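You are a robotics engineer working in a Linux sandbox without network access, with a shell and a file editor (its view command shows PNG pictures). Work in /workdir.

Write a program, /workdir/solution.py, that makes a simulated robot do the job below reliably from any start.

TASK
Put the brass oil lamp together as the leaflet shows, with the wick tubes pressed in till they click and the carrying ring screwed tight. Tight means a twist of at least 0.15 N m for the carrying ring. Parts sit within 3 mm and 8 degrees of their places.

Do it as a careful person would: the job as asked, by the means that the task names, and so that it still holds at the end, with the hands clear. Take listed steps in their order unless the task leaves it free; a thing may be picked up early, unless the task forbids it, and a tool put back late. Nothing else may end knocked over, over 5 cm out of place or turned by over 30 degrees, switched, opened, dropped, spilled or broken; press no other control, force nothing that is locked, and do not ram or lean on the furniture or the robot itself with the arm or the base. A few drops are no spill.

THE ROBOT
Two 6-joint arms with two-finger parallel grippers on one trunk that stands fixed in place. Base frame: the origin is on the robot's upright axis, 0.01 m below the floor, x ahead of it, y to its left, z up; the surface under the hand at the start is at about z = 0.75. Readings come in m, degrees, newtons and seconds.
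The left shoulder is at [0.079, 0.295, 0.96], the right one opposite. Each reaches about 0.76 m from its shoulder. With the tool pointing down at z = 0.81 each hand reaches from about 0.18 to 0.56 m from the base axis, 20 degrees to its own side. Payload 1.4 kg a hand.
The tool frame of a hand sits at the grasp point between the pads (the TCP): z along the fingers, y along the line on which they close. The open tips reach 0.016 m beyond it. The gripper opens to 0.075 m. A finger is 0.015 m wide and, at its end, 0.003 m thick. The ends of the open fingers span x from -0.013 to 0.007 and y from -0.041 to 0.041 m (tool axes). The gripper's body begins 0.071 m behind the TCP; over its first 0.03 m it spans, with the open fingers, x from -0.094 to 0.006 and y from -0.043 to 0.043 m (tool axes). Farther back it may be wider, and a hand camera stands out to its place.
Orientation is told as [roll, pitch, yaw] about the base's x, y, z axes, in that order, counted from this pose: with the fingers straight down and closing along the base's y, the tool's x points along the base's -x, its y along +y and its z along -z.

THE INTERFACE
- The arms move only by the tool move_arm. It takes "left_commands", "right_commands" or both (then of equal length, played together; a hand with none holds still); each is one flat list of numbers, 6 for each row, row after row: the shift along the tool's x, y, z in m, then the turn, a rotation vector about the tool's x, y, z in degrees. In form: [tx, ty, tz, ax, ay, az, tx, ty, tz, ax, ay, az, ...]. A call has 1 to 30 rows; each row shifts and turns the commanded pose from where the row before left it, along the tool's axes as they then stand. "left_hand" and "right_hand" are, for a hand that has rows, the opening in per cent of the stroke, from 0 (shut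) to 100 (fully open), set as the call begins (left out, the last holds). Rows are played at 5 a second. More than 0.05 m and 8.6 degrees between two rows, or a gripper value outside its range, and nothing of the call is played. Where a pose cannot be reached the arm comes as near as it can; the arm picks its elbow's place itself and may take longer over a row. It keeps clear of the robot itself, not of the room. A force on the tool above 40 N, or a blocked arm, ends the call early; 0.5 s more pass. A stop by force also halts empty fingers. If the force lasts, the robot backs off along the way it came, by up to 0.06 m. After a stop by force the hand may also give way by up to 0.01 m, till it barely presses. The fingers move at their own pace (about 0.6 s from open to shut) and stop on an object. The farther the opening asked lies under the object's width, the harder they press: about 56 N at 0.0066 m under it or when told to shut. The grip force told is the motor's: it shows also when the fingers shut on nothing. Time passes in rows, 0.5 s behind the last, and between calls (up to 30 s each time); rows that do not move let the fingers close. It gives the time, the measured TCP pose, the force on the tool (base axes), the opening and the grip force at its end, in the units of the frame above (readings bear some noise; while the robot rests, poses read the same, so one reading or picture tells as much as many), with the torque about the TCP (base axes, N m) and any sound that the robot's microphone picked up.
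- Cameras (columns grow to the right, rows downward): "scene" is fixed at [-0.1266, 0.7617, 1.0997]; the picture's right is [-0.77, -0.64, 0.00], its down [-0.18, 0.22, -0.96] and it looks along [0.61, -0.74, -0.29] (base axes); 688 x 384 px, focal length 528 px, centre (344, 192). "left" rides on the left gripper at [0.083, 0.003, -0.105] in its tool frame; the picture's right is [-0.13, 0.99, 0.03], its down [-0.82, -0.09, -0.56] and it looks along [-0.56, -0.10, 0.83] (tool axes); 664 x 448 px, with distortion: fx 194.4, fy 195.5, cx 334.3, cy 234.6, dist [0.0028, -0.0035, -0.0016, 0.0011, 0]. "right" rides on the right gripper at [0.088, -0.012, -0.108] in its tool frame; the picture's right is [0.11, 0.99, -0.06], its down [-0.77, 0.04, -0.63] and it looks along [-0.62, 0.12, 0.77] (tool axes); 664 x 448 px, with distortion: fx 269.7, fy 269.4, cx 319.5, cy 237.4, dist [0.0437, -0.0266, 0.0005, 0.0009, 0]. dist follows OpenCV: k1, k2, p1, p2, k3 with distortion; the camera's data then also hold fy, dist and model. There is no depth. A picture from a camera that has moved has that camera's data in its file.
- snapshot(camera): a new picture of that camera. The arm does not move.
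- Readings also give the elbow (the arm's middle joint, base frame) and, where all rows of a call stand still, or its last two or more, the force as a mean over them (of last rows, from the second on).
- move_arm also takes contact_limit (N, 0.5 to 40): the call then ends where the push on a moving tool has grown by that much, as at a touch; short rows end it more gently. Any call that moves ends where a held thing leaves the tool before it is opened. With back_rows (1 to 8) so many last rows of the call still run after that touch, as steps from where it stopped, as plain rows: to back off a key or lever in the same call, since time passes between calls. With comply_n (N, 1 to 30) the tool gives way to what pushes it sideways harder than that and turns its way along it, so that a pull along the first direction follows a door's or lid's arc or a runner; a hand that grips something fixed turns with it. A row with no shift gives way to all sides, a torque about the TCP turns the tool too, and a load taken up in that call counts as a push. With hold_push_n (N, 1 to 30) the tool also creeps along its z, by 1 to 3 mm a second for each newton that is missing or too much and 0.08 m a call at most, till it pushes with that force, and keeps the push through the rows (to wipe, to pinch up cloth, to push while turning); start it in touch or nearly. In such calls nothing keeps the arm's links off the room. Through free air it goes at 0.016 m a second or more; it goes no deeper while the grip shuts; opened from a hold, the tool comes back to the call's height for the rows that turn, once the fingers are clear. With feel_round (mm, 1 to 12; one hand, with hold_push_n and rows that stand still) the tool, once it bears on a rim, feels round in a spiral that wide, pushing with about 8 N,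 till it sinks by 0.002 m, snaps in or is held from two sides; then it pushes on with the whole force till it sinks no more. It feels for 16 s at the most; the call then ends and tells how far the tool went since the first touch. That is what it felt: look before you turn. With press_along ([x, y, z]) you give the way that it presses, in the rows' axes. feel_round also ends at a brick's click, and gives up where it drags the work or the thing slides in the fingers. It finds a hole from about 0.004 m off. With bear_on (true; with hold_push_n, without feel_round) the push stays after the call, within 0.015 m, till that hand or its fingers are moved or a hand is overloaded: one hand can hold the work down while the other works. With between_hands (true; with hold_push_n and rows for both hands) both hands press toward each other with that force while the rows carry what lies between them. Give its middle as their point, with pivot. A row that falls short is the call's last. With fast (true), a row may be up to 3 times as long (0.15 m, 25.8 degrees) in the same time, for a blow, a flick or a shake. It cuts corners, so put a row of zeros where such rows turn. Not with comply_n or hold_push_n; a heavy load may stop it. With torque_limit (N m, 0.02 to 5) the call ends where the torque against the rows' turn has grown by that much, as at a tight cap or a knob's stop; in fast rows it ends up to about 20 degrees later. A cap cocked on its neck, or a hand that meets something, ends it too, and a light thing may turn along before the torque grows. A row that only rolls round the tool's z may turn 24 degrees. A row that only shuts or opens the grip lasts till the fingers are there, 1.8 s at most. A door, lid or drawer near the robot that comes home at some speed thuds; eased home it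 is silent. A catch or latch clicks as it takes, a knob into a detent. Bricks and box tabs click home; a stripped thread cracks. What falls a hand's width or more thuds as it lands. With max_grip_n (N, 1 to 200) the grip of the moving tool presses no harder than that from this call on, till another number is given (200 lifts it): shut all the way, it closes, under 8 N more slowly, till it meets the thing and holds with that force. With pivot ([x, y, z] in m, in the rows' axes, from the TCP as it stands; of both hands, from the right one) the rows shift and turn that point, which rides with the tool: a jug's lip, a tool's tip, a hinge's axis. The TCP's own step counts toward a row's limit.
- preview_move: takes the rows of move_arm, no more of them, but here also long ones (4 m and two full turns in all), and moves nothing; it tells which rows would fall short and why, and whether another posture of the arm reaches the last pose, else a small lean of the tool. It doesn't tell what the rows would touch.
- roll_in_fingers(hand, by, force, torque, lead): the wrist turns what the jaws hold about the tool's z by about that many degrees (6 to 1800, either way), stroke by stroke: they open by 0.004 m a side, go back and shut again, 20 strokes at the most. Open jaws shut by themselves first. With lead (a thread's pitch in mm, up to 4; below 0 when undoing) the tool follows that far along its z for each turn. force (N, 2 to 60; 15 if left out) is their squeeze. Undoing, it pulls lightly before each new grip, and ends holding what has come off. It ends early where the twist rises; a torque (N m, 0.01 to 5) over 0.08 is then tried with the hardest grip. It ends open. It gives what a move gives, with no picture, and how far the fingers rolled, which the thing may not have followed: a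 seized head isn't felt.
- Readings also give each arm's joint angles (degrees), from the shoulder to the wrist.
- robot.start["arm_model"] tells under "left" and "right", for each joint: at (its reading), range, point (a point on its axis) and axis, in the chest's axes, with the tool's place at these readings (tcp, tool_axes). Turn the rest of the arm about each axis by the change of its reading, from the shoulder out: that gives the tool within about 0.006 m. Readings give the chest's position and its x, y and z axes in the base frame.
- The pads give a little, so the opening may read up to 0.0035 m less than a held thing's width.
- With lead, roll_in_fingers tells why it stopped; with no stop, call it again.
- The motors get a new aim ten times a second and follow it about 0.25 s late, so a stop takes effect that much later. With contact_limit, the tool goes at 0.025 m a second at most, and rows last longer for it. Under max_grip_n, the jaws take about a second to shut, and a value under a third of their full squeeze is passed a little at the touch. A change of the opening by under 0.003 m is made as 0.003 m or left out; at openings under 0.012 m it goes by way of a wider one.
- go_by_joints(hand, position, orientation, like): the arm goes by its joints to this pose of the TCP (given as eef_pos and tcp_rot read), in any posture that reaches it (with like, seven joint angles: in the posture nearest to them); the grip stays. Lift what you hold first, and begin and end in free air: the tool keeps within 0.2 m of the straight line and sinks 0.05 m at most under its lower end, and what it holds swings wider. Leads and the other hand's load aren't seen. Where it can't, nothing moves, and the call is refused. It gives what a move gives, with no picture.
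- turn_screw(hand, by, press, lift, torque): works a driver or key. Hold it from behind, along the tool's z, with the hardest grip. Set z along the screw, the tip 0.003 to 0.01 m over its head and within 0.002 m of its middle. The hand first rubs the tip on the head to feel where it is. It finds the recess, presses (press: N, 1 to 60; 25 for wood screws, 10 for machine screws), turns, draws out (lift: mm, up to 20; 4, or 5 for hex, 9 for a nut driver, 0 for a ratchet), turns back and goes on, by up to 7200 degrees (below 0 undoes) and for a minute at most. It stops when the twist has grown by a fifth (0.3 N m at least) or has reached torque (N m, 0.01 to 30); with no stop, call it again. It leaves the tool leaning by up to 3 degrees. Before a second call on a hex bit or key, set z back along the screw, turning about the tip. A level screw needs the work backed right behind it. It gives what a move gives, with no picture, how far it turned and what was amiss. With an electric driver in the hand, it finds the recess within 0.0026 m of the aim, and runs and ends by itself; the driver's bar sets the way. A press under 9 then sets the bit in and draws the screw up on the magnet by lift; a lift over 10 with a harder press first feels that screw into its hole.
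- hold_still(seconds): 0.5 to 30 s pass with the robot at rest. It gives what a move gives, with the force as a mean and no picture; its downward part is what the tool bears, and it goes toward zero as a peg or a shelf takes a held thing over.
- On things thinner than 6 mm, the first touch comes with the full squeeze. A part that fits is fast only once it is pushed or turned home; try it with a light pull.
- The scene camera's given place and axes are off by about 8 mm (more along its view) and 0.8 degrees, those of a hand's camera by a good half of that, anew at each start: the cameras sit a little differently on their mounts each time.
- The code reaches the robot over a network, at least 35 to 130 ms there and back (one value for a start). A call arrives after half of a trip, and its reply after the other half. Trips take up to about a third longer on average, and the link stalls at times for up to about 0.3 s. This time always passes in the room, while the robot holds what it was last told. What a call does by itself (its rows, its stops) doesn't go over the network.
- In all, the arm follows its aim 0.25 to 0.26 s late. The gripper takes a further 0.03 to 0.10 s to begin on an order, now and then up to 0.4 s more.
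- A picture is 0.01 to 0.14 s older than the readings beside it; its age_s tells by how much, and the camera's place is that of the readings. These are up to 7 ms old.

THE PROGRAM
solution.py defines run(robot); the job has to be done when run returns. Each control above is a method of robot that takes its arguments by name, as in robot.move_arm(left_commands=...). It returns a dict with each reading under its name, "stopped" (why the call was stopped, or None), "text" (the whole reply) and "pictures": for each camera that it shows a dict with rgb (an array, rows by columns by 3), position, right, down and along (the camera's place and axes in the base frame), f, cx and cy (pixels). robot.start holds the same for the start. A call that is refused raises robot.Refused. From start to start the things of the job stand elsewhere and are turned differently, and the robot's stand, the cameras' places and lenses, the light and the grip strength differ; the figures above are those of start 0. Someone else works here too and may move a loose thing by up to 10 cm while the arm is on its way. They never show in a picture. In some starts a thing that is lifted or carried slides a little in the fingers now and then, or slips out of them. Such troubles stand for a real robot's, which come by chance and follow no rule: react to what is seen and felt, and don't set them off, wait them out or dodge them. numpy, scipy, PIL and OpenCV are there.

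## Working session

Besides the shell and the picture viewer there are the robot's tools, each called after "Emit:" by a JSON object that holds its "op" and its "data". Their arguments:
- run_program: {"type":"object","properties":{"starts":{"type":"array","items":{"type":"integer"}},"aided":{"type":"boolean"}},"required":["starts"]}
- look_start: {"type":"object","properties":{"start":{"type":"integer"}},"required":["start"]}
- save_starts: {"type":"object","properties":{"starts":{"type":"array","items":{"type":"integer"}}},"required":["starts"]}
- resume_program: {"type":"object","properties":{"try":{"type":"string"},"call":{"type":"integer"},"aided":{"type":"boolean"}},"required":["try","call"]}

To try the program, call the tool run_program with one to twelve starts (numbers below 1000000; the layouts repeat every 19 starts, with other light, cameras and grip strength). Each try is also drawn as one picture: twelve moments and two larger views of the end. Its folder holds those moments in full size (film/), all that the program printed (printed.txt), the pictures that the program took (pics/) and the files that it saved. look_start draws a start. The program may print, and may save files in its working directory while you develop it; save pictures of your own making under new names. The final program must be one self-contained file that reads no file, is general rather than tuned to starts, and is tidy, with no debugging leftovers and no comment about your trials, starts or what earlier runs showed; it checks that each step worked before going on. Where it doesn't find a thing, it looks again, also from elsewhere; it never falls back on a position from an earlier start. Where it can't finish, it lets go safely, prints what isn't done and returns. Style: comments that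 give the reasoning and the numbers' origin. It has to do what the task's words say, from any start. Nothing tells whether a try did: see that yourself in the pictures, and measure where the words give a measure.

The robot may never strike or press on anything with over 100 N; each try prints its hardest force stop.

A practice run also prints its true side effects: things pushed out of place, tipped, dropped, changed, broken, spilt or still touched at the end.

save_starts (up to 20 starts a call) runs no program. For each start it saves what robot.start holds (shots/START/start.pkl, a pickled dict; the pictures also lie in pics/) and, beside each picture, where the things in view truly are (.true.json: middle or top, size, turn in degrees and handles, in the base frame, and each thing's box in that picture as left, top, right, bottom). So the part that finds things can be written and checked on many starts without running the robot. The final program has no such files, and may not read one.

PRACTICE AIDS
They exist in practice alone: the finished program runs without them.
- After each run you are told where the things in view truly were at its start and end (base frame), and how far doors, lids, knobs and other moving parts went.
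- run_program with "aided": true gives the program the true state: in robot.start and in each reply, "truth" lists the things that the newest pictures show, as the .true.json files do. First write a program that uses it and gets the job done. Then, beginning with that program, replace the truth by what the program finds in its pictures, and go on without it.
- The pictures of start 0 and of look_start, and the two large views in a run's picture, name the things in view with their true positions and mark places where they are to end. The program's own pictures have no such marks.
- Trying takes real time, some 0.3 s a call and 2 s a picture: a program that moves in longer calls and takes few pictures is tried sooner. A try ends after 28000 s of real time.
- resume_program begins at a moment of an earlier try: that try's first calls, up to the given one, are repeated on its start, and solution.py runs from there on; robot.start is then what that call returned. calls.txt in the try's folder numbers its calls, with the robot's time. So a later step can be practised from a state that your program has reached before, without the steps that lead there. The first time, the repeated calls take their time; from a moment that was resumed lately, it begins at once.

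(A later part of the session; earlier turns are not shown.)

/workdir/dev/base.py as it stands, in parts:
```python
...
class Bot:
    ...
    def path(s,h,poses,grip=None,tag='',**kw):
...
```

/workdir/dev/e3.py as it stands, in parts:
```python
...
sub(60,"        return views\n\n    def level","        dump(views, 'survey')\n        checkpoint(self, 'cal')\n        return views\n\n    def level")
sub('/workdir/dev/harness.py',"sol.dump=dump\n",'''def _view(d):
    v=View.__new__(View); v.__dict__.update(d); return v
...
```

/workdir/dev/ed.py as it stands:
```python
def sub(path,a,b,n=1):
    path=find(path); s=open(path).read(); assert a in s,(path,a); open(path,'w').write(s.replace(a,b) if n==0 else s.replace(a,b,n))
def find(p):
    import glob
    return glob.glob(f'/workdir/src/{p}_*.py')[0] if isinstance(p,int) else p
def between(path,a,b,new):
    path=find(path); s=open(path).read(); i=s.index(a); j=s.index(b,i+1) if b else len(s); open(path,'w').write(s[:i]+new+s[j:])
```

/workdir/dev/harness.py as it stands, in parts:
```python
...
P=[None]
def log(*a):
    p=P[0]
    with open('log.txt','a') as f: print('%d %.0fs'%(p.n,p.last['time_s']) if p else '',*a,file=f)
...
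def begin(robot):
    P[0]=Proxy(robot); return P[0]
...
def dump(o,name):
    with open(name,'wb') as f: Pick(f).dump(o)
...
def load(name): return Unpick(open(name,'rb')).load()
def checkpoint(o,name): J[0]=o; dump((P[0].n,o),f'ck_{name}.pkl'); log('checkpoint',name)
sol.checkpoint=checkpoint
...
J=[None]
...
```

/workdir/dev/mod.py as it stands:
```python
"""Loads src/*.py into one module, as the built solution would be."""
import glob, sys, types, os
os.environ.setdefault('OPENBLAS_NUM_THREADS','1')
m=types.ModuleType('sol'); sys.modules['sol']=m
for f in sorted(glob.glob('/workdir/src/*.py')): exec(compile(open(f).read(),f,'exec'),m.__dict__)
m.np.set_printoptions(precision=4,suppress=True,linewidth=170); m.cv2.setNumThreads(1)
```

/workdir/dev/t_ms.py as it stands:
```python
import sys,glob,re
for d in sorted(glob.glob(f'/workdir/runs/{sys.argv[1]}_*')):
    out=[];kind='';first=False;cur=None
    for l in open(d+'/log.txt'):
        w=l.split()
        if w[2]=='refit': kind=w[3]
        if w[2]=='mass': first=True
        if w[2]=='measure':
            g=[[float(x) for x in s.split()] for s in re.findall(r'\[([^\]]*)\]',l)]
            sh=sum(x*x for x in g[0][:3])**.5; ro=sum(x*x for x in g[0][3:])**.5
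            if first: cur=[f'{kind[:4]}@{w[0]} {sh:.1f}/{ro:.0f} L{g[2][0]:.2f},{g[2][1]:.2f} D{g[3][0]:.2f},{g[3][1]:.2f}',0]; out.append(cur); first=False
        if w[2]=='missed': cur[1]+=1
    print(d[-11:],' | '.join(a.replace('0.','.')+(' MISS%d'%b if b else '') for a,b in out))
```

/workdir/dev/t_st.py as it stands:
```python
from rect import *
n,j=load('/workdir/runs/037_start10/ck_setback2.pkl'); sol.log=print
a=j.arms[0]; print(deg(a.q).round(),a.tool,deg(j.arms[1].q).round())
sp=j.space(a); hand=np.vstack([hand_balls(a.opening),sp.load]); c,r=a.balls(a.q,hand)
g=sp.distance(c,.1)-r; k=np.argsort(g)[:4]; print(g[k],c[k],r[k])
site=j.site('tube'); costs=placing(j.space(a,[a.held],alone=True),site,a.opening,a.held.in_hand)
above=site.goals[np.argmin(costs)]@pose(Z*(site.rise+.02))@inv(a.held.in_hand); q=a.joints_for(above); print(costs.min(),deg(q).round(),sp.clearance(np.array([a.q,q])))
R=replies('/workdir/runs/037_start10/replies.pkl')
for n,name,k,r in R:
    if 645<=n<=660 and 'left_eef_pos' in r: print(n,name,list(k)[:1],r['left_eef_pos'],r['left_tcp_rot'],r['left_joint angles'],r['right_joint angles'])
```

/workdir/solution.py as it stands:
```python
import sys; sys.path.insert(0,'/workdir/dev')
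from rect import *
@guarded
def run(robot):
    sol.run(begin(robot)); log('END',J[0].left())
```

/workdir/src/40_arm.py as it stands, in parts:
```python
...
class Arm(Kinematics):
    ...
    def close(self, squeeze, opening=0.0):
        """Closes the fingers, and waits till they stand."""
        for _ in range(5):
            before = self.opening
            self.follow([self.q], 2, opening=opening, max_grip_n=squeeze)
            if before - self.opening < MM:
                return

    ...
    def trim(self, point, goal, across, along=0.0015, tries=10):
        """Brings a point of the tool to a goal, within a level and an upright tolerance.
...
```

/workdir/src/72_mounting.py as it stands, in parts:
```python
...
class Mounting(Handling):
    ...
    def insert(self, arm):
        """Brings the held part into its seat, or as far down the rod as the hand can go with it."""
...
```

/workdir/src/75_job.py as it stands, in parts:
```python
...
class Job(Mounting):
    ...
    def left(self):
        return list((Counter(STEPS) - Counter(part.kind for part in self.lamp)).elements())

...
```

```bash
cd /workdir/dev; cat >> t_st.py <<'E'
print(len(e.cells),e.field.nbytes>>20,e.shares.nbytes>>20,e.shares.dtype,sum(p.nbytes for p in e.pixels)>>20); trim(0); print(rss())
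E
python t_st.py | tail -2; cat > /workdir/dev/full.py <<'E'
import sys; sys.path.insert(0,'/workdir/dev')
from rect import *
@guarded
def run(robot):
    gate(); sol.run(begin(robot)); log('END',J[0].left())
E
cat >> harness.py <<'E'
import fcntl
G=[]
def gate(n=6):
    """at most n programs in the memory-hungry stage; leaves at checkpoint 'stock'"""
    import select
    while not G:
        for k in range(n):
            f=open(f'/workdir/tmp/gate{k}','w')
            try: fcntl.flock(f,fcntl.LOCK_EX|fcntl.LOCK_NB); G.append(f); break
            except OSError: f.close()
        else: select.select([],[],[],2)
E
python - <<'E'
from ed import *
sub('/workdir/dev/harness.py',"J[0]=o; dump((P[0].n,o)","J[0]=o; name!='cal' and G and G.pop().close(); dump((P[0].n,o)")
E
cp full.py ../solution.py
```

```text
178022 35 21 float32 43
(455, 331)
```

```bash
cd /workdir/dev; sed -i 's/def gate(n=6)/def gate(n=4)/' harness.py
```

```text
(no output)
```

Emit:
{"op": "run_program", "data": {"starts": [1,4,6,7,8,9,12,13,15,18]}}

```text
start 1: the program ran to its end; ended at 5 s after 3 calls; force stops 0; side effects: none; picture: runs/038_start1/film.png
truly, at the start (base frame, m): lamp foot middle [0.4, 0.023, 0.843], turned 54.0 degrees; brass baluster middle [0.337, 0.144, 0.763], turned -51.0 degrees; drip dish middle [0.56, 0.258, 0.75], turned -101.0 degrees; ribbed ball middle [0.569, 0.109, 0.751], turned -104.0 degrees; four-spout oil font middle [0.315, -0.161, 0.759], turned -21.0 degrees; font lid middle [0.597, 0.036, 0.751], turned -23.0 degrees; snuffer cap middle [0.35, 0.397, 0.754], turned -176.0 degrees; snuffer cap middle [0.297, 0.05, 0.754], turned 127.0 degrees; snuffer cap middle [0.529, 0.313, 0.754], turned 77.0 degrees; snuffer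 cap middle [0.338, 0.23, 0.754], turned -54.0 degrees; shade arm middle [0.659, -0.142, 0.761], turned 47.0 degrees; brass shield middle [0.367, -0.3, 0.783], turned -167.0 degrees; brass shield middle [0.426, -0.294, 0.783], turned 103.0 degrees; wick tube middle [0.331, 0.347, 0.748], turned -117.0 degrees; wick tube middle [0.332, 0.293, 0.748], turned 97.0 degrees; wick tube middle [0.665, 0.087, 0.748], turned -109.0 degrees
truly, at the end (base frame, m): lamp foot middle [0.4, 0.023, 0.843], turned 54.0 degrees; brass baluster middle [0.337, 0.144, 0.763], turned -51.0 degrees; drip dish middle [0.56, 0.258, 0.75], turned -101.0 degrees; ribbed ball middle [0.569, 0.109, 0.751], turned -104.0 degrees; four-spout oil font middle [0.315, -0.161, 0.759], turned -21.0 degrees; font lid middle [0.597, 0.036, 0.751], turned -23.0 degrees; snuffer cap middle [0.35, 0.397, 0.754], turned -176.0 degrees; snuffer cap middle [0.297, 0.05, 0.754], turned 127.0 degrees; snuffer cap middle [0.529, 0.313, 0.754], turned 77.0 degrees; snuffer cap middle [0.338, 0.23, 0.754], turned -54.0 degrees; shade arm middle [0.659, -0.142, 0.761], turned 47.0 degrees; brass shield middle [0.367, -0.3, 0.783], turned -167.0 degrees; brass shield middle [0.426, -0.294, 0.783], turned 103.0 degrees; wick tube middle [0.331, 0.347, 0.748], turned -117.0 degrees; wick tube middle [0.332, 0.293, 0.748], turned 97.0 degrees; wick tube middle [0.665, 0.087, 0.748], turned -109.0 degrees
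given up, since a straight move is out of the right arm's reach; not done: foot, baluster, dish, ball, font, tube, tube, tube, tube, cap, cap, cap, cap, lid, arm, ring, shield, shield

start 4: the program ran to its end; ended at 2072 s after 1259 calls; force stops 0; side effects: none; picture: runs/038_start4/film.png
truly, at the start (base frame, m): lamp foot middle [0.465, -0.083, 0.843], turned -93.0 degrees; brass baluster middle [0.488, -0.259, 0.766], turned 137.0 degrees; drip dish middle [0.547, 0.022, 0.754], turned -84.0 degrees; ribbed ball middle [0.679, -0.272, 0.755], turned -167.0 degrees; four-spout oil font middle [0.33, -0.323, 0.762], turned -86.0 degrees; font lid middle [0.297, -0.147, 0.755], turned 65.0 degrees; snuffer cap middle [0.661, 0.132, 0.758], turned 100.0 degrees; snuffer cap middle [0.618, -0.053, 0.758], turned 120.0 degrees; snuffer cap middle [0.534, 0.169, 0.758], turned -136.0 degrees; snuffer cap middle [0.571, 0.322, 0.758], turned 106.0 degrees; shade arm middle [0.644, -0.311, 0.765], turned -27.0 degrees; brass shield middle [0.325, -0.456, 0.785], turned 146.0 degrees; brass shield middle [0.372, -0.487, 0.785], turned 146.0 degrees; wick tube middle [0.575, 0.156, 0.752], turned 9.0 degrees; wick tube middle [0.653, 0.081, 0.752], turned 19.0 degrees; wick tube middle [0.574, 0.207, 0.752], turned -84.0 degrees
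truly, at the end (base frame, m): lamp foot middle [0.366, -0.055, 0.843], turned -86.0 degrees; brass baluster middle [0.366, -0.055, 0.793], turned -110.0 degrees; drip dish middle [0.366, -0.054, 0.824], turned -114.0 degrees; ribbed ball middle [0.366, -0.055, 0.844], turned -78.0 degrees; four-spout oil font middle [0.366, -0.055, 0.872], turned 36.0 degrees; font lid middle [0.365, -0.055, 0.9], turned 64.0 degrees; snuffer cap middle [0.357, -0.113, 0.907], turned 146.0 degrees; snuffer cap middle [0.424, -0.063, 0.907], turned -154.0 degrees; snuffer cap middle [0.375, 0.004, 0.907], turned 72.0 degrees; shade arm middle [0.366, -0.055, 0.907], turned -54.0 degrees; brass shield middle [0.313, 0.019, 0.923], turned 126.0 degrees; brass shield middle [0.419, -0.129, 0.923], turned 126.0 degrees; wick tube middle [0.308, -0.045, 0.891], turned -132.0 degrees; wick tube middle [0.375, 0.003, 0.891], turned 56.0 degrees; wick tube middle [0.424, -0.064, 0.891], turned 108.0 degrees; carrying ring middle [0.366, -0.055, 0.954], turned 115.0 degrees
setback: a straight move is out of the right arm's reach
the lamp is put together

start 6: the program ran to its end; ended at 1853 s after 1121 calls; force stops 0; side effects: none; picture: runs/038_start6/film.png
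truly, at the start (base frame, m): lamp foot middle [0.446, 0.036, 0.845], turned -105.0 degrees; brass baluster middle [0.323, -0.151, 0.77], turned -37.0 degrees; drip dish middle [0.532, 0.213, 0.757], turned -83.0 degrees; ribbed ball middle [0.299, 0.049, 0.758], turned -32.0 degrees; four-spout oil font middle [0.422, -0.186, 0.766], turned 84.0 degrees; font lid middle [0.618, 0.003, 0.758], turned -151.0 degrees; snuffer cap middle [0.293, 0.314, 0.761], turned 168.0 degrees; snuffer cap middle [0.537, 0.419, 0.761], turned -98.0 degrees; snuffer cap middle [0.639, 0.156, 0.761], turned 168.0 degrees; snuffer cap middle [0.678, 0.108, 0.761], turned 178.0 degrees; shade arm middle [0.622, -0.366, 0.768], turned 110.0 degrees; brass shield middle [0.435, -0.306, 0.788], turned -152.0 degrees; brass shield middle [0.487, -0.286, 0.788], turned -62.0 degrees; wick tube middle [0.305, 0.396, 0.756], turned -37.0 degrees; wick tube middle [0.517, 0.353, 0.756], turned -74.0 degrees; wick tube middle [0.318, -0.009, 0.756], turned -49.0 degrees
truly, at the end (base frame, m): lamp foot middle [0.399, -0.08, 0.845], turned -119.0 degrees; brass baluster middle [0.399, -0.08, 0.796], turned -23.0 degrees; drip dish middle [0.399, -0.08, 0.826], turned -129.0 degrees; ribbed ball middle [0.399, -0.08, 0.846], turned -64.0 degrees; four-spout oil font middle [0.399, -0.08, 0.874], turned 121.0 degrees; font lid middle [0.399, -0.08, 0.902], turned -153.0 degrees; snuffer cap middle [0.414, -0.023, 0.909], turned -132.0 degrees; snuffer cap middle [0.455, -0.094, 0.909], turned -158.0 degrees; snuffer cap middle [0.385, -0.136, 0.909], turned 135.0 degrees; snuffer cap middle [0.343, -0.065, 0.909], turned 153.0 degrees; shade arm middle [0.399, -0.08, 0.909], turned 120.0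 degrees; brass shield middle [0.445, -0.157, 0.925], turned -60.0 degrees; brass shield middle [0.353, -0.002, 0.925], turned -59.0 degrees; wick tube middle [0.456, -0.094, 0.893], turned 101.0 degrees; wick tube middle [0.414, -0.023, 0.893], turned 141.0 degrees; wick tube middle [0.343, -0.065, 0.893], turned 66.0 degrees
the lamp is put together

start 7: the program ran to its end; ended at 0 s after 0 calls; force stops 0; side effects: none; picture: runs/038_start7/film.png
truly, at the start (base frame, m): lamp foot middle [0.467, -0.085, 0.834], turned -116.0 degrees; brass baluster middle [0.3, -0.153, 0.755], turned 73.0 degrees; drip dish middle [0.628, 0.118, 0.742], turned -68.0 degrees; ribbed ball middle [0.422, 0.028, 0.743], turned -1.0 degrees; four-spout oil font middle [0.468, -0.262, 0.751], turned -109.0 degrees; font lid middle [0.362, -0.102, 0.743], turned 72.0 degrees; snuffer cap middle [0.52, 0.243, 0.746], turned 114.0 degrees; snuffer cap middle [0.321, 0.18, 0.746], turned -29.0 degrees; snuffer cap middle [0.368, 0.216, 0.746], turned 13.0 degrees; snuffer cap middle [0.289, -0.012, 0.746], turned 24.0 degrees; shade arm middle [0.451, -0.492, 0.753], turned -19.0 degrees; brass shield middle [0.336, -0.388, 0.775], turned -109.0 degrees; brass shield middle [0.393, -0.402, 0.775], turned -8.0 degrees; wick tube middle [0.572, 0.276, 0.741], turned 13.0 degrees; wick tube middle [0.332, 0.104, 0.741], turned 100.0 degrees; wick tube middle [0.369, 0.276, 0.741], turned 113.0 degrees
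truly, at the end (base frame, m): lamp foot middle [0.467, -0.085, 0.834], turned -116.0 degrees; brass baluster middle [0.3, -0.153, 0.755], turned 73.0 degrees; drip dish middle [0.628, 0.118, 0.742], turned -68.0 degrees; ribbed ball middle [0.422, 0.028, 0.743], turned -1.0 degrees; four-spout oil font middle [0.468, -0.262, 0.751], turned -109.0 degrees; font lid middle [0.362, -0.102, 0.743], turned 72.0 degrees; snuffer cap middle [0.52, 0.243, 0.746], turned 114.0 degrees; snuffer cap middle [0.321, 0.18, 0.746], turned -29.0 degrees; snuffer cap middle [0.368, 0.216, 0.746], turned 13.0 degrees; snuffer cap middle [0.289, -0.012, 0.746], turned 24.0 degrees; shade arm middle [0.451, -0.492, 0.753], turned -19.0 degrees; brass shield middle [0.336, -0.388, 0.775], turned -109.0 degrees; brass shield middle [0.393, -0.402, 0.775], turned -8.0 degrees; wick tube middle [0.572, 0.276, 0.741], turned 13.0 degrees; wick tube middle [0.332, 0.104, 0.741], turned 100.0 degrees; wick tube middle [0.369, 0.276, 0.741], turned 113.0 degrees
given up, since a straight move is out of the left arm's reach; not done: foot, baluster, dish, ball, font, tube, tube, tube, tube, cap, cap, cap, cap, lid, arm, ring, shield, shield

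start 8: the program ran to its end; ended at 1966 s after 1186 calls; force stops 0; side effects: none; picture: runs/038_start8/film.png
truly, at the start (base frame, m): lamp foot middle [0.483, 0.059, 0.842], turned -71.0 degrees; brass baluster middle [0.352, 0.041, 0.763], turned -22.0 degrees; drip dish middle [0.541, 0.263, 0.751], turned -173.0 degrees; ribbed ball middle [0.65, 0.182, 0.752], turned 68.0 degrees; four-spout oil font middle [0.469, -0.111, 0.76], turned 12.0 degrees; font lid middle [0.606, 0.099, 0.752], turned 25.0 degrees; snuffer cap middle [0.47, 0.228, 0.755], turned -150.0 degrees; snuffer cap middle [0.347, 0.125, 0.755], turned -133.0 degrees; snuffer cap middle [0.345, 0.288, 0.755], turned 111.0 degrees; snuffer cap middle [0.52, 0.398, 0.755], turned -46.0 degrees; shade arm middle [0.671, -0.092, 0.762], turned 123.0 degrees; brass shield middle [0.426, -0.314, 0.783], turned -39.0 degrees; brass shield middle [0.475, -0.345, 0.783], turned 147.0 degrees; wick tube middle [0.603, 0.358, 0.749], turned 12.0 degrees; wick tube middle [0.39, 0.485, 0.749], turned 166.0 degrees; wick tube middle [0.567, 0.377, 0.749], turned -101.0 degrees
truly, at the end (base frame, m): lamp foot middle [0.402, -0.057, 0.842], turned -86.0 degrees; brass baluster middle [0.402, -0.058, 0.791], turned 20.0 degrees; drip dish middle [0.402, -0.057, 0.823], turned 117.0 degrees; ribbed ball middle [0.402, -0.058, 0.843], turned 22.0 degrees; four-spout oil font middle [0.401, -0.058, 0.872], turned 37.0 degrees; font lid middle [0.402, -0.058, 0.901], turned -10.0 degrees; snuffer cap middle [0.411, 0.002, 0.908], turned 162.0 degrees; snuffer cap middle [0.461, -0.066, 0.908], turned -155.0 degrees; snuffer cap middle [0.342, -0.049, 0.908], turned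 -2.0 degrees; snuffer cap middle [0.394, -0.117, 0.908], turned -124.0 degrees; shade arm middle [0.402, -0.058, 0.908], turned 128.0 degrees; brass shield middle [0.459, -0.131, 0.925], turned -53.0 degrees; brass shield middle [0.344, 0.016, 0.925], turned 128.0 degrees; wick tube middle [0.342, -0.049, 0.892], turned 145.0 degrees; wick tube middle [0.393, -0.117, 0.892], turned 134.0 degrees; wick tube middle [0.41, 0.002, 0.892], turned -177.0 degrees
setback: the foot is not on its spot
the lamp is put together

start 9: the program ran to its end; ended at 812 s after 451 calls; force stops 0; side effects: none; picture: runs/038_start9/film.png
truly, at the start (base frame, m): lamp foot middle [0.535, -0.071, 0.848], turned 77.0 degrees; brass baluster middle [0.672, 0.187, 0.771], turned -128.0 degrees; drip dish middle [0.346, -0.041, 0.759], turned -147.0 degrees; ribbed ball middle [0.531, 0.056, 0.76], turned 103.0 degrees; four-spout oil font middle [0.356, -0.218, 0.768], turned -52.0 degrees; font lid middle [0.704, -0.19, 0.76], turned 152.0 degrees; snuffer cap middle [0.399, 0.04, 0.763], turned 82.0 degrees; snuffer cap middle [0.567, 0.283, 0.763], turned -47.0 degrees; snuffer cap middle [0.353, 0.31, 0.763], turned 77.0 degrees; snuffer cap middle [0.453, 0.102, 0.763], turned -21.0 degrees; shade arm middle [0.509, -0.347, 0.77], turned 107.0 degrees; brass shield middle [0.344, -0.393, 0.79], turned 179.0 degrees; brass shield middle [0.4, -0.397, 0.79], turned -11.0 degrees; wick tube middle [0.594, 0.207, 0.758], turned 51.0 degrees; wick tube middle [0.526, 0.296, 0.758], turned -72.0 degrees; wick tube middle [0.348, 0.194, 0.758], turned -95.0 degrees
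truly, at the end (base frame, m): lamp foot middle [0.383, -0.059, 0.848], turned 92.0 degrees; brass baluster middle [0.383, -0.059, 0.798], turned -156.0 degrees; drip dish middle [0.481, 0.426, 0.759], turned -86.0 degrees; ribbed ball middle [0.531, 0.056, 0.76], turned 103.0 degrees; four-spout oil font middle [0.356, -0.218, 0.768], turned -52.0 degrees; font lid middle [0.704, -0.19, 0.76], turned 152.0 degrees; snuffer cap middle [0.353, 0.31, 0.763], turned 77.0 degrees; shade arm middle [0.509, -0.347, 0.77], turned 107.0 degrees; brass shield middle [0.344, -0.393, 0.79], turned 179.0 degrees; brass shield middle [0.4, -0.397, 0.79], turned -11.0 degrees; wick tube middle [0.594, 0.207, 0.758], turned 51.0 degrees; wick tube middle [0.526, 0.296, 0.758], turned -72.0 degrees; wick tube middle [0.348, 0.194, 0.758], turned -95.0 degrees; wick tube middle [0.481, 0.05, 0.758], turned -17.0 degrees; carrying ring middle [0.299, -0.367, 0.796], turned 131.0 degrees; shade holder block middle [0.349, -0.393, 0.764], turned -4.0 degrees
setback: the left arm was stopped: stopped in row 5 (left hand): the held thing left the tool; the commanded pose is now the measured one
setback: there is no way to get hold of the dish
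setback: there is no way to get hold of the dish
setback: there is no way to get hold of the dish
setback: there is no way to get hold of the dish
setback: there is no way to get hold of the dish
setback: there is no way to get hold of the dish
given up, since there is no way to get hold of the dish; not done: dish, ball, font, tube, tube, tube, tube, cap, cap, cap, cap, lid, arm, ring, shield, shield

start 12: the program ran to its end; ended at 4010 s after 2497 calls; force stops 0; side effects: none; picture: runs/038_start12/film.png
truly, at the start (base frame, m): lamp foot middle [0.529, 0.039, 0.849], turned -84.0 degrees; brass baluster middle [0.67, -0.036, 0.769], turned -103.0 degrees; drip dish middle [0.563, 0.255, 0.756], turned -121.0 degrees; ribbed ball middle [0.368, 0.12, 0.757], turned 11.0 degrees; four-spout oil font middle [0.417, -0.166, 0.765], turned -7.0 degrees; font lid middle [0.58, -0.152, 0.757], turned -179.0 degrees; snuffer cap middle [0.312, 0.388, 0.76], turned 51.0 degrees; snuffer cap middle [0.487, 0.453, 0.76], turned 119.0 degrees; snuffer cap middle [0.3, 0.326, 0.76], turned 8.0 degrees; snuffer cap middle [0.361, -0.038, 0.76], turned 119.0 degrees; shade arm middle [0.726, -0.092, 0.768], turned 178.0 degrees; brass shield middle [0.443, -0.292, 0.789], turned -90.0 degrees; brass shield middle [0.502, -0.29, 0.789], turned -178.0 degrees; wick tube middle [0.506, 0.374, 0.755], turned 127.0 degrees; wick tube middle [0.599, 0.371, 0.755], turned -23.0 degrees; wick tube middle [0.35, 0.068, 0.755], turned 71.0 degrees
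truly, at the end (base frame, m): lamp foot middle [0.401, -0.169, 0.849], turned -104.0 degrees; brass baluster middle [0.401, -0.169, 0.797], turned -131.0 degrees; drip dish middle [0.401, -0.169, 0.829], turned 138.0 degrees; ribbed ball middle [0.401, -0.169, 0.85], turned -47.0 degrees; four-spout oil font middle [0.414, -0.252, 0.776], turned 103.0 degrees; font lid middle [0.58, -0.152, 0.757], turned -179.0 degrees; snuffer cap middle [0.312, 0.388, 0.76], turned 51.0 degrees; snuffer cap middle [0.487, 0.453, 0.76], turned 119.0 degrees; snuffer cap middle [0.3, 0.326, 0.76], turned 8.0 degrees; snuffer cap middle [0.361, -0.038, 0.76], turned 119.0 degrees; shade arm middle [0.726, -0.092, 0.768], turned 178.0 degrees; brass shield middle [0.449, -0.304, 0.789], turned -91.0 degrees; brass shield middle [0.508, -0.301, 0.789], turned -176.0 degrees; wick tube middle [0.506, 0.374, 0.755], turned 127.0 degrees; wick tube middle [0.599, 0.371, 0.755], turned -23.0 degrees; wick tube middle [0.35, 0.068, 0.755], turned 71.0 degrees
setback: the right arm was stopped: stopped in row 13 (right hand): the held thing left the tool; the commanded pose is now the measured one
setback: no font is to be found
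setback: no font is to be found
setback: the font is no longer where it was
setback: no font is to be found
setback: no font is to be found
setback: no font is to be found
given up, since no font is to be found; not done: font, tube, tube, tube, tube, cap, cap, cap, cap, lid, arm, ring, shield, shield

start 13: the program ran to its end; ended at 6 s after 3 calls; force stops 0; side effects: none; picture: runs/038_start13/film.png
truly, at the start (base frame, m): lamp foot middle [0.534, -0.019, 0.835], turned -121.0 degrees; brass baluster middle [0.651, -0.224, 0.755], turned 70.0 degrees; drip dish middle [0.62, 0.136, 0.742], turned 109.0 degrees; ribbed ball middle [0.436, -0.452, 0.743], turned -96.0 degrees; four-spout oil font middle [0.349, -0.062, 0.751], turned -99.0 degrees; font lid middle [0.415, 0.031, 0.743], turned 152.0 degrees; snuffer cap middle [0.42, 0.272, 0.746], turned 66.0 degrees; snuffer cap middle [0.363, 0.06, 0.746], turned -84.0 degrees; snuffer cap middle [0.345, 0.208, 0.746], turned -173.0 degrees; snuffer cap middle [0.636, -0.085, 0.746], turned -46.0 degrees; shade arm middle [0.431, -0.209, 0.754], turned 5.0 degrees; brass shield middle [0.417, -0.333, 0.775], turned 180.0 degrees; brass shield middle [0.477, -0.333, 0.775], turned 7.0 degrees; wick tube middle [0.47, 0.095, 0.741], turned -19.0 degrees; wick tube middle [0.332, 0.138, 0.741], turned -43.0 degrees; wick tube middle [0.589, 0.276, 0.741], turned 50.0 degrees
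truly, at the end (base frame, m): lamp foot middle [0.534, -0.019, 0.835], turned -121.0 degrees; brass baluster middle [0.651, -0.224, 0.755], turned 70.0 degrees; drip dish middle [0.62, 0.136, 0.742], turned 109.0 degrees; ribbed ball middle [0.436, -0.452, 0.743], turned -96.0 degrees; four-spout oil font middle [0.349, -0.062, 0.751], turned -99.0 degrees; font lid middle [0.415, 0.031, 0.743], turned 152.0 degrees; snuffer cap middle [0.42, 0.272, 0.746], turned 66.0 degrees; snuffer cap middle [0.363, 0.06, 0.746], turned -84.0 degrees; snuffer cap middle [0.345, 0.208, 0.746], turned -173.0 degrees; snuffer cap middle [0.636, -0.085, 0.746], turned -46.0 degrees; shade arm middle [0.431, -0.209, 0.754], turned 5.0 degrees; brass shield middle [0.417, -0.333, 0.775], turned 180.0 degrees; brass shield middle [0.477, -0.333, 0.775], turned 7.0 degrees; wick tube middle [0.47, 0.095, 0.741], turned -19.0 degrees; wick tube middle [0.332, 0.138, 0.741], turned -43.0 degrees; wick tube middle [0.589, 0.276, 0.741], turned 50.0 degrees
given up, since a straight move is out of the right arm's reach; not done: foot, baluster, dish, ball, font, tube, tube, tube, tube, cap, cap, cap, cap, lid, arm, ring, shield, shield

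start 15: the program ran to its end; ended at 502 s after 246 calls; force stops 0; side effects: none; picture: runs/038_start15/film.png
truly, at the start (base frame, m): lamp foot middle [0.482, -0.103, 0.846], turned -34.0 degrees; brass baluster middle [0.345, -0.096, 0.769], turned 105.0 degrees; drip dish middle [0.574, 0.06, 0.757], turned -88.0 degrees; ribbed ball middle [0.764, -0.156, 0.758], turned -77.0 degrees; four-spout oil font middle [0.609, -0.174, 0.765], turned 80.0 degrees; font lid middle [0.301, -0.184, 0.758], turned -142.0 degrees; snuffer cap middle [0.643, 0.145, 0.76], turned 55.0 degrees; snuffer cap middle [0.471, 0.357, 0.76], turned 170.0 degrees; snuffer cap middle [0.585, 0.259, 0.76], turned -150.0 degrees; snuffer cap middle [0.341, 0.15, 0.76], turned 168.0 degrees; shade arm middle [0.333, -0.274, 0.768], turned 162.0 degrees; brass shield middle [0.357, -0.424, 0.788], turned 150.0 degrees; brass shield middle [0.406, -0.452, 0.788], turned 62.0 degrees; wick tube middle [0.484, 0.085, 0.755], turned -12.0 degrees; wick tube middle [0.53, 0.227, 0.755], turned 53.0 degrees; wick tube middle [0.521, 0.166, 0.755], turned -13.0 degrees
truly, at the end (base frame, m): lamp foot middle [0.482, -0.103, 0.846], turned -34.0 degrees; brass baluster middle [0.404, 0.043, 0.769], turned 92.0 degrees; drip dish middle [0.574, 0.06, 0.757], turned -88.0 degrees; ribbed ball middle [0.764, -0.156, 0.758], turned -77.0 degrees; four-spout oil font middle [0.609, -0.174, 0.765], turned 80.0 degrees; font lid middle [0.301, -0.184, 0.758], turned -142.0 degrees; snuffer cap middle [0.643, 0.145, 0.76], turned 55.0 degrees; snuffer cap middle [0.471, 0.357, 0.76], turned 170.0 degrees; snuffer cap middle [0.585, 0.259, 0.76], turned -150.0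 degrees; snuffer cap middle [0.341, 0.15, 0.76], turned 168.0 degrees; shade arm middle [0.333, -0.274, 0.768], turned 162.0 degrees; brass shield middle [0.357, -0.424, 0.788], turned 150.0 degrees; brass shield middle [0.406, -0.452, 0.788], turned 62.0 degrees; wick tube middle [0.484, 0.085, 0.755], turned -12.0 degrees; wick tube middle [0.53, 0.227, 0.755], turned 53.0 degrees; wick tube middle [0.521, 0.166, 0.755], turned -13.0 degrees
setback: there is no way to get hold of the ball
setback: there is no way to get hold of the ball
setback: there is no way to get hold of the ball
setback: there is no way to get hold of the ball
setback: there is no way to get hold of the ball
setback: there is no way to get hold of the ball
setback: there is no way to get hold of the ball
given up, since there is no way to get hold of the ball; not done: foot, baluster, dish, ball, font, tube, tube, tube, tube, cap, cap, cap, cap, lid, arm, ring, shield, shield

start 18: the program ran to its end; ended at 2239 s after 1351 calls; force stops 0; side effects: lamp shade holder tipped; picture: runs/038_start18/film.png
truly, at the start (base frame, m): lamp foot middle [0.462, 0.01, 0.85], turned -97.0 degrees; brass baluster middle [0.513, 0.124, 0.771], turned 0.0 degrees; drip dish middle [0.504, 0.226, 0.759], turned -69.0 degrees; ribbed ball middle [0.325, 0.041, 0.76], turned 178.0 degrees; four-spout oil font middle [0.375, -0.174, 0.768], turned 6.0 degrees; font lid middle [0.478, 0.315, 0.76], turned 48.0 degrees; snuffer cap middle [0.52, 0.213, 0.767], turned -86.0 degrees; snuffer cap middle [0.642, 0.128, 0.763], turned -67.0 degrees; snuffer cap middle [0.604, 0.256, 0.763], turned 41.0 degrees; snuffer cap middle [0.267, 0.156, 0.763], turned 58.0 degrees;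 shade arm middle [0.532, -0.157, 0.77], turned -94.0 degrees; brass shield middle [0.405, -0.368, 0.791], turned -46.0 degrees; brass shield middle [0.451, -0.333, 0.791], turned -144.0 degrees; wick tube middle [0.426, 0.263, 0.757], turned 81.0 degrees; wick tube middle [0.44, 0.115, 0.757], turned -48.0 degrees; wick tube middle [0.599, 0.201, 0.757], turned -101.0 degrees
truly, at the end (base frame, m): lamp foot middle [0.355, -0.162, 0.85], turned -134.0 degrees; brass baluster middle [0.355, -0.162, 0.798], turned -42.0 degrees; drip dish middle [0.355, -0.161, 0.83], turned -170.0 degrees; ribbed ball middle [0.355, -0.162, 0.85], turned -155.0 degrees; four-spout oil font middle [0.355, -0.162, 0.879], turned 108.0 degrees; font lid middle [0.355, -0.162, 0.908], turned -10.0 degrees; snuffer cap middle [0.381, -0.109, 0.915], turned -10.0 degrees; snuffer cap middle [0.301, -0.134, 0.915], turned -129.0 degrees; snuffer cap middle [0.327, -0.215, 0.915], turned -31.0 degrees; snuffer cap middle [0.328, -0.369, 0.756], turned -38.0 degrees; shade arm middle [0.355, -0.162, 0.915], turned -76.0 degrees; brass shield middle [0.377, -0.251, 0.932], turned -76.0 degrees; brass shield middle [0.506, -0.302, 0.753], turned 33.0 degrees; wick tube middle [0.382, -0.108, 0.899], turned 102.0 degrees; wick tube middle [0.408, -0.189, 0.899], turned 102.0 degrees; wick tube middle [0.301, -0.135, 0.899], turned 62.0 degrees
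setback: no free way for the right arm
setback: the shield is no longer where it was
setback: there is no way to get hold of the shield
setback: there is no way to get hold of the shield
setback: there is no way to get hold of the shield
setback: there is no way to get hold of the shield
setback: there is no way to get hold of the shield
given up, since there is no way to get hold of the shield; not done: shield
```

```bash
cd /workdir; for s in 4 6 8 12 18; do grep checkpoint runs/038_start$s/log.txt | sed -n '1p;2p;$p'; done; python dev/t_ms.py 038 | cut -c1-1000 | sed 's/ L[^|]*D[.0-9,]*//g'; grep -vE "densest|seated|guesses" runs/038_start18/log.txt | grep -B14 -A12 -m1 SETBACK | cut -c1-200
```

```text
70 107s checkpoint cal rss 198 139 cpu 6 22:14
179 313s checkpoint stock rss 483 115 cpu 32 22:17
1243 2040s checkpoint 18 rss 483 118 cpu 149 22:58
70 108s checkpoint cal rss 198 139 cpu 6 22:14
155 263s checkpoint stock rss 462 115 cpu 28 22:16
1105 1827s checkpoint 18 rss 462 117 cpu 151 22:53
70 111s checkpoint cal rss 198 138 cpu 7 22:10
151 266s checkpoint stock rss 462 114 cpu 28 22:13
1170 1935s checkpoint 18 rss 462 117 cpu 152 22:50
70 107s checkpoint cal rss 198 139 cpu 6 22:11
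166 277s checkpoint stock rss 475 115 cpu 28 22:13
2495 3999s checkpoint setback7 rss 475 118 cpu 431 23:06
70 108s checkpoint cal rss 197 139 cpu 6 22:10
192 331s checkpoint stock rss 489 115 cpu 38 22:14
1349 2234s checkpoint setback7 rss 489 124 cpu 211 22:57
/038_start1 
038_start12 balu@275 1.0/15 | dish@317 1.3/13 MISS5 | dish@401 .4/2 MISS1 | ball@460 .7/40
038_start13 
038_start15 
038_start18 balu@296 1.6/16 | dish@343 2.1/36 | ball@386 .5/5 | font@425 2.1/8 | tube@468 1.2/6 | tube@518 .8/5 MISS3 | tube@602 1.0/4 | tube@672 .5/10 | cap@726 .6/19 | cap@768 1.1/3 | cap@804 1.1/21 | cap@844 1.2/16 | lid@894 2.2/12 MISS2 | arm@956 .9/32 | ring@1004 2.5/35 | shie@1103 2.1/11 | shie@1155 6.2/16 MISS5
/038_start4 balu@269 1.6/31 | dish@316 2.9/16 | ball@367 .7/18 | font@406 1.8/11 | tube@443 .4/6 | tube@498 .9/4 MISS1 | tube@585 1.4/5 | tube@661 2.0/14 | cap@712 1.4/10 | cap@759 .2/5 | cap@799 .7/3 | cap@842 1.4/24 | lid@897 .9/11 | arm@935 1.1/90 | arm@969 .5/7 | ring@1018 2.3/26 | shie@1177 2.2/8 | shie@1214 2.3/10 MISS1
/038_start6 balu@238 .4/5 | dish@280 2.2/18 | ball@327 .3/11 | font@367 1.7/6 | tube@406 1.1/7 | tube@460 2.0/14 | tube@510 1.4/7 | tube@580 1.9/9 | cap@634 .6/10 | cap@673 .3/9 | cap@711 1.7/24 | cap@754 .9/36 | lid@806 .5/4 | arm@845 2.0/73 | ring@896 3.0/33 | shie@1028 1.4/18 | shie@1067 2.6/11 MISS2
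/038_start7 
/038_start8 balu@278 1.3/6 MISS1 | dish@331 2.7/37 | ball@373 .4/2 | font@414 1.2/9 | tube@457 1.0/7 MISS3 | tube@548 .9/3 | tube@604 .7/17 | tube@681 1.5/4 | cap@740 .6/21 | cap@781 .8/4 | cap@821 .9/8 | cap@860 .5/7 | lid@914 .6/12 | arm@955 1.7/15 | ring@1008 1.9/24 | shie@1116 1.0/23 | shie@1156 1.3/7
/038_start9 balu@251 .4/4 MISS1
1179 1939s entered [ 0.1  0.9  1.7  7.   1.2 -4.6] [-2.6 -2.8  4.9]
1181 1939s measure [-0.8  0.2  0.4  0.7 -7.3  3.7] lamp [ 0.4 -0.4  0.  -1.5] [0.58 0.49] [0.61 0.52]
1181 1939s missed [-1.2  1.5  2.   7.7 -6.1  0.6] [-2.6 -2.8  4.9]
1184 1940s measure [ 0.2 -0.  -0.2 -1.7  1.9  1.5] lamp [-0.4  0.4 -0.3 -3.1] [0.54 0.47] [0.57 0.52]
1188 1946s trimmed True [-0.2  0.1  3.6 -5.9 -2.1  8.7]
1189 1948s entered [  0.5  -0.2   1.7 -14.4   3.3   7.6] [-2.8 -2.7  5. ]
1191 1948s measure [ 0.5 -0.1  0.2  2.7 10.1 -4.2] lamp [0.1 0.3 0.4 8.9] [0.52 0.52] [0.62 0.53]
1191 1948s missed [  1.7  -0.5   1.5 -11.7  13.4  -5.3] [-2.8 -2.7  5. ]
1194 1950s measure [-0.3  0.1 -0.2  0.8 -4.8  0.1] lamp [-0.1 -0.5  0.1 -3.9] [0.55 0.5 ] [0.6  0.52]
1200 1957s trimmed False [ 0.1  0.6  2.4  4.9  4.6 -0.7]
1201 1959s entered [ 0.2  0.8  1.5  0.8  9.8 -1.1] [-2.7 -3.1  6.8]
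1203 1959s measure [-0.3  0.3  0.2 -3.6 -3.8  2.1] lamp [ 0.3 -0.2 -0.1 -2.3] [0.59 0.49] [0.61 0.51]
1203 1959s missed [-0.7  1.2  1.8 -2.7  6.1  3.3] [-2.7 -3.1  6.8]
1203 1959s RETRY the shield does not go in
1205 1962s SETBACK no free way for the right arm
1205 1962s checkpoint setback1 rss 489 124 cpu 181 22:52
1225 2010s doubted shield [ 0.4683 -0.3273  0.7904]
1228 2012s doubted shield [ 0.4683 -0.3273  0.7904]
1228 2012s    yaw font 0.0 153.0
1228 2012s    yaw arm 0.0 103.8
1234 2025s doubted shield [ 0.4683 -0.3273  0.7904]
1234 2025s refit shield [ 3.5 -0.3 -0.9] [0.03 0.03]
1234 2025s SETBACK the shield is no longer where it was
1234 2025s checkpoint setback2 rss 489 123 cpu 187 22:53
1248 2047s    yaw font 0.0 153.1
1248 2047s    yaw arm 0.0 103.9
1248 2047s hunt ['shield'] [ 0.4718 -0.3276]
```

View /workdir/runs/038_start18/film.png

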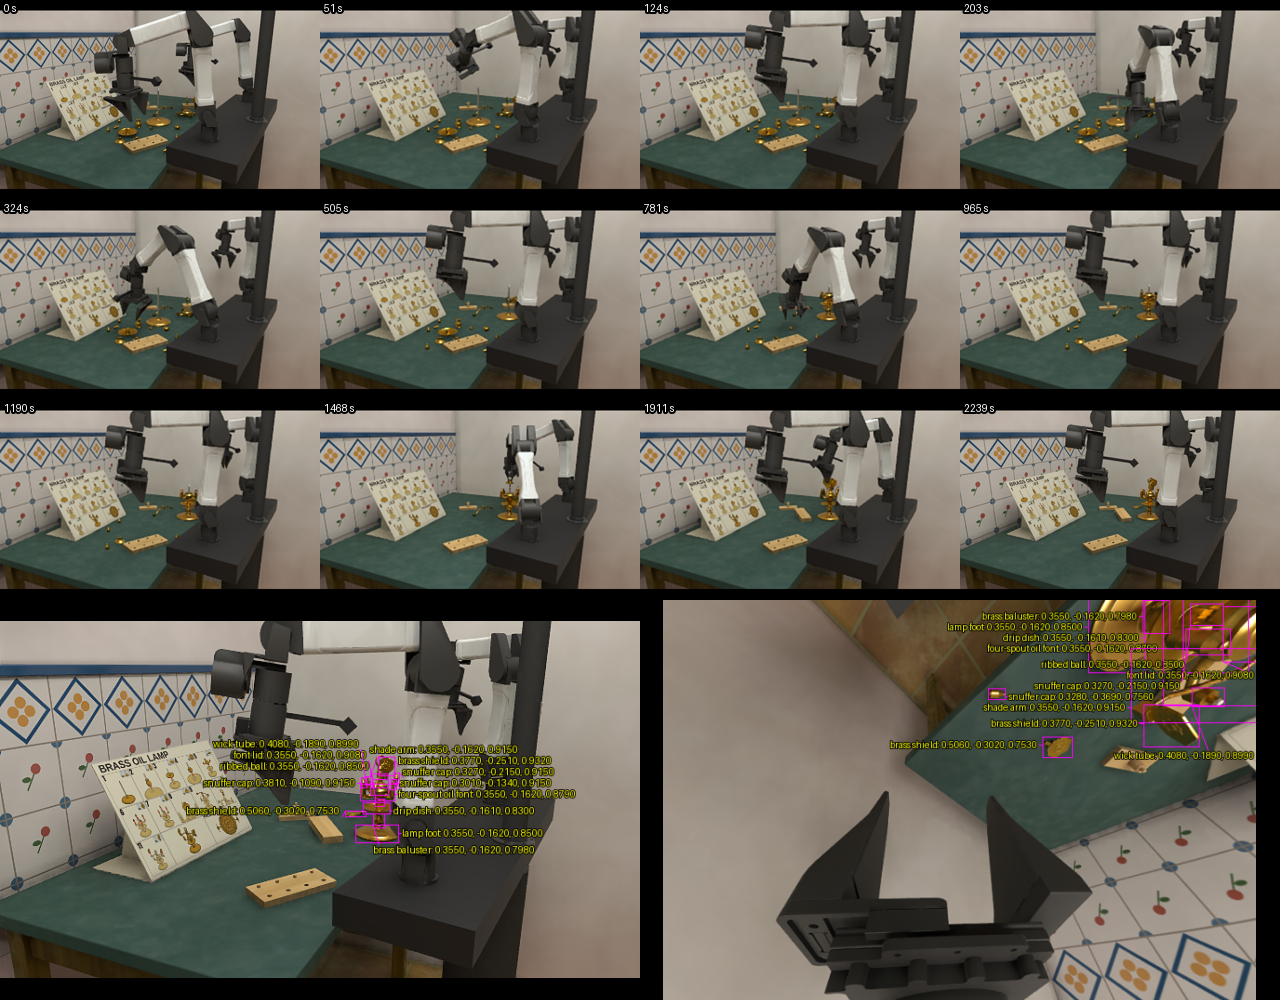

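```bash
cd /workdir; grep -E "heard" runs/038_start18/log.txt | cut -c1-100; grep -E "seated cap" runs/038_start18/log.txt | awk '$1<1260' | cut -c1-150; grep -vE "densest|seated|guesses|stroke|regrip" runs/038_start18/log.txt | awk '$1>=1080 && $1<=1172' | cut -c1-170; ./sh 038_start18 1085 1170 0.9
```

```text
493 846s     move_arm {'heard': 'snap'}
575 956s     move_arm {'heard': 'snap'}
627 1041s     move_arm {'heard': 'snap'}
698 1162s     move_arm {'heard': 'snap'}
821 1350s     move_arm {'heard': 'thud'}
1150 1910s     move_arm {'heard': 'thud'}
743 1232s    seated cap [0.82 0.96] [0.61 0.56] 0.62 0.57 [-0.5 -0.5 -0.5 -0.1]
782 1289s    seated cap [0.98 0.92] [0.46 0.57] 0.54 0.5 [-1.  -0.2  0.  -0. ]
817 1340s    seated cap [0.79 0.95] [0.68 0.48] 0.63 0.52 [-1.4 -0.  -0.2  0. ]
856 1394s    seated cap [1.   0.98] [0.38 0.61] 0.51 0.35 [-0.4  0.3  0.3 -0.1]
870 1417s    seated cap [-0.08  0.02  0.39 -0.22] [0.2  0.3  0.47 0.21] 0.33 0.17 [-0.5  0.5 -0.4  0.1]
870 1417s    seated cap [0.96 0.96 1.   1.  ] [0.53 0.57 0.63 0.52] 0.63 0.53 [ 0.1 -0.5 -0.  -0.1]
870 1417s    seated cap [1.   0.88 0.99 0.98] [0.5  0.53 0.5  0.46] 0.56 0.43 [ 0.1  0.2  0.7 -0.2]
870 1417s    seated cap [0.99 1.   1.   1.  ] [0.6  0.44 0.51 0.41] 0.55 0.31 [-0.5  0.3  0.6 -0.1]
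984 1574s    seated cap [-0.2   0.03  0.45  0.22] [0.25 0.26 0.24 0.18] 0.28 0.1 [ 0.1 -0.  -0.7  0. ]
984 1574s    seated cap [0.91 0.89 0.96 0.8 ] [0.49 0.64 0.59 0.52] 0.65 0.56 [ 0.2 -0.7 -0.3  0. ]
984 1574s    seated cap [0.99 0.99 0.97 0.96] [0.51 0.52 0.61 0.49] 0.59 0.4 [-0.1 -0.   0.2 -0.1]
984 1574s    seated cap [0.98 0.99 1.   0.99] [0.63 0.5  0.52 0.6 ] 0.62 0.47 [-0.2 -0.1  0.  -0. ]
1228 2012s    seated cap [0.21 0.51 0.1  0.1 ] [0.34 0.18 0.2  0.25] 0.3 0.1 [ 0.6 -0.3  0.8  0. ]
1228 2012s    seated cap [0.74 0.95 0.89 0.89] [0.54 0.52 0.62 0.56] 0.64 0.54 [-0.3 -0.4 -0.4  0. ]
1228 2012s    seated cap [0.98 0.91 0.99 0.99] [0.49 0.63 0.58 0.56] 0.63 0.52 [-0.1  0.4  0.2  0.2]
1228 2012s    seated cap [0.98 1.   0.99 0.99] [0.54 0.44 0.53 0.5 ] 0.55 0.4 [-0.2  0.3  0.3 -0.1]
1248 2047s    seated cap [0.22 0.5  0.1  0.11] [0.27 0.16 0.21 0.23] 0.27 0.09 [ 0.5 -0.5  0.5 -0.1]
1248 2047s    seated cap [0.69 0.93 0.87 0.93] [0.53 0.53 0.56 0.63] 0.64 0.55 [-0.2 -0.7 -0.4 -0. ]
1248 2047s    seated cap [0.99 0.86 0.99 1.  ] [0.51 0.62 0.53 0.55] 0.62 0.51 [-0.1  0.2  0.1  0.1]
1248 2047s    seated cap [0.98 1.   0.99 1.  ] [0.53 0.47 0.47 0.49] 0.54 0.38 [-0.3  0.   0.2 -0. ]
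1082 1802s plan shield [ 0.402 -0.369  0.791] ('right', 0.18, (0, 0, 50), 24, array([ 0.377, -0.252,  0.898]))
1082 1802s plan shield [ 0.449 -0.335  0.791] ('right', 2.12, (0, 0, 50), 0, array([ 0.377, -0.252,  0.898]))
1088 1815s refit shield [-0.3 -1.1 -0.2] [0.55 0.58]
1088 1815s plan shield [ 0.402 -0.37   0.791] ('right', 0.09, (0, 0, 50), 24, array([ 0.377, -0.252,  0.898]))
1091 1822s refit shield [0.2 0.6 0.6] [0.54 0.56 0.45]
1093 1826s   arrived [ 0.  -1.   0.5]
1095 1828s   closed 0.0019 [-0.1 -1.7  0.6 10.3  0.5 -5.1]
1098 1834s mass 0.05844636293052194
1103 1841s measure [-1.9 -0.2  0.9 -2.9 10.6 -0.6] lamp [  1.   -1.   -0.2 -10.3] [0.64 0.61] [0.7 0.7]
1106 1844s measure [ 0.2  0.   0.1  3.6 -0.5 -1.2] lamp [-0.3  0.1 -0.1  1.9] [0.6  0.64] [0.71 0.67]
1109 1848s trimmed True [ 0.3  0.3  2.6  6.1  8.1 -1. ]
1110 1850s entered [ 0.2 -0.3 -8.9 -2.1 40.2 -2.1] [-0.6  0.1  0.2]
1112 1850s measure [-0.3  0.2 -0.3  3.5 -0.7 -1.7] lamp [-0.2 -0.5  0.3  4.7] [0.44 0.61] [0.62 0.68]
1113 1852s lowered 0.0 [-0.6 -0.   0.6  4.7  2.3 -6.4] [3.2 0.9 0.4] 0.0019
1117 1854s checkpoint 17 rss 489 118 cpu 168 22:46
1125 1871s refit shield [-2.7 -0.3 -1. ] [0.63 0.6 ]
1125 1871s plan shield [ 0.446 -0.335  0.79 ] ('right', 3.97, (0, 0, 50), 21, array([ 0.33 , -0.076,  0.899]))
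1128 1877s refit shield [ 0.1 -0.3  0.1] [0.61 0.6  0.5 ]
1133 1884s   arrived [-0.  15.8 22.4]
1139 1892s   arrived [-0.4 15.4 21.2]
1145 1900s   arrived [-0.3  0.3  0.6]
1147 1902s   closed 0.0019 [  5.2   1.5   3.7   3.5  27.5 -14.5]
1150 1910s     move_arm {'heard': 'thud'}
1150 1910s mass 0.06903790778307356
1155 1916s measure [  0.7   0.2   6.2 -10.7  11.2   5. ] lamp [-0.9  1.7 -0.9 -3.9] [0.62 0.5 ] [0.62 0.55]
1158 1918s measure [-0.1  0.   0.1 -1.7 -5.9  8.6] lamp [ -0.6   0.1   0.2 -10.8] [0.55 0.49] [0.6  0.53]
1160 1922s trimmed True [ 0.6  0.1  4.   3.3 -3.2 14. ]
1161 1923s entered [ 0.3  0.1  1.6 -1.3  1.8 14.6] [-2.7 -2.3  5.1]
1163 1923s measure [-1.   0.4  0.6 -4.3 -0.6  2.9] lamp [ 0.3 -0.6 -0.1 -1.7] [0.53 0.49] [0.59 0.52]
1163 1923s missed [-1.2  1.   2.3 -5.6  1.3 19.1] [-2.7 -2.3  5.1]
1166 1925s measure [ 0.1 -0.1 -0.1  3.7  2.   2.5] lamp [-0.3  0.7  0.3  3.4] [0.59 0.48] [0.58 0.51]
1169 1929s trimmed True [ 0.5  0.4  3.  -0.9 -3.4  6.7]
1170 1931s entered [ 0.4  0.1  1.8 -7.9  1.6  6.8] [-3.9 -2.2  6.6]
1172 1931s measure [ 0.8 -0.2  0.1  0.4 13.1 -9.6] lamp [0.  0.5 0.4 3.1] [0.52 0.49] [0.62 0.51]
1172 1931s missed [ 1.5 -0.4  1.5 -7.5 14.7 -5.7] [-3.9 -2.2  6.6]
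/workdir/runs/038_start18 24
```

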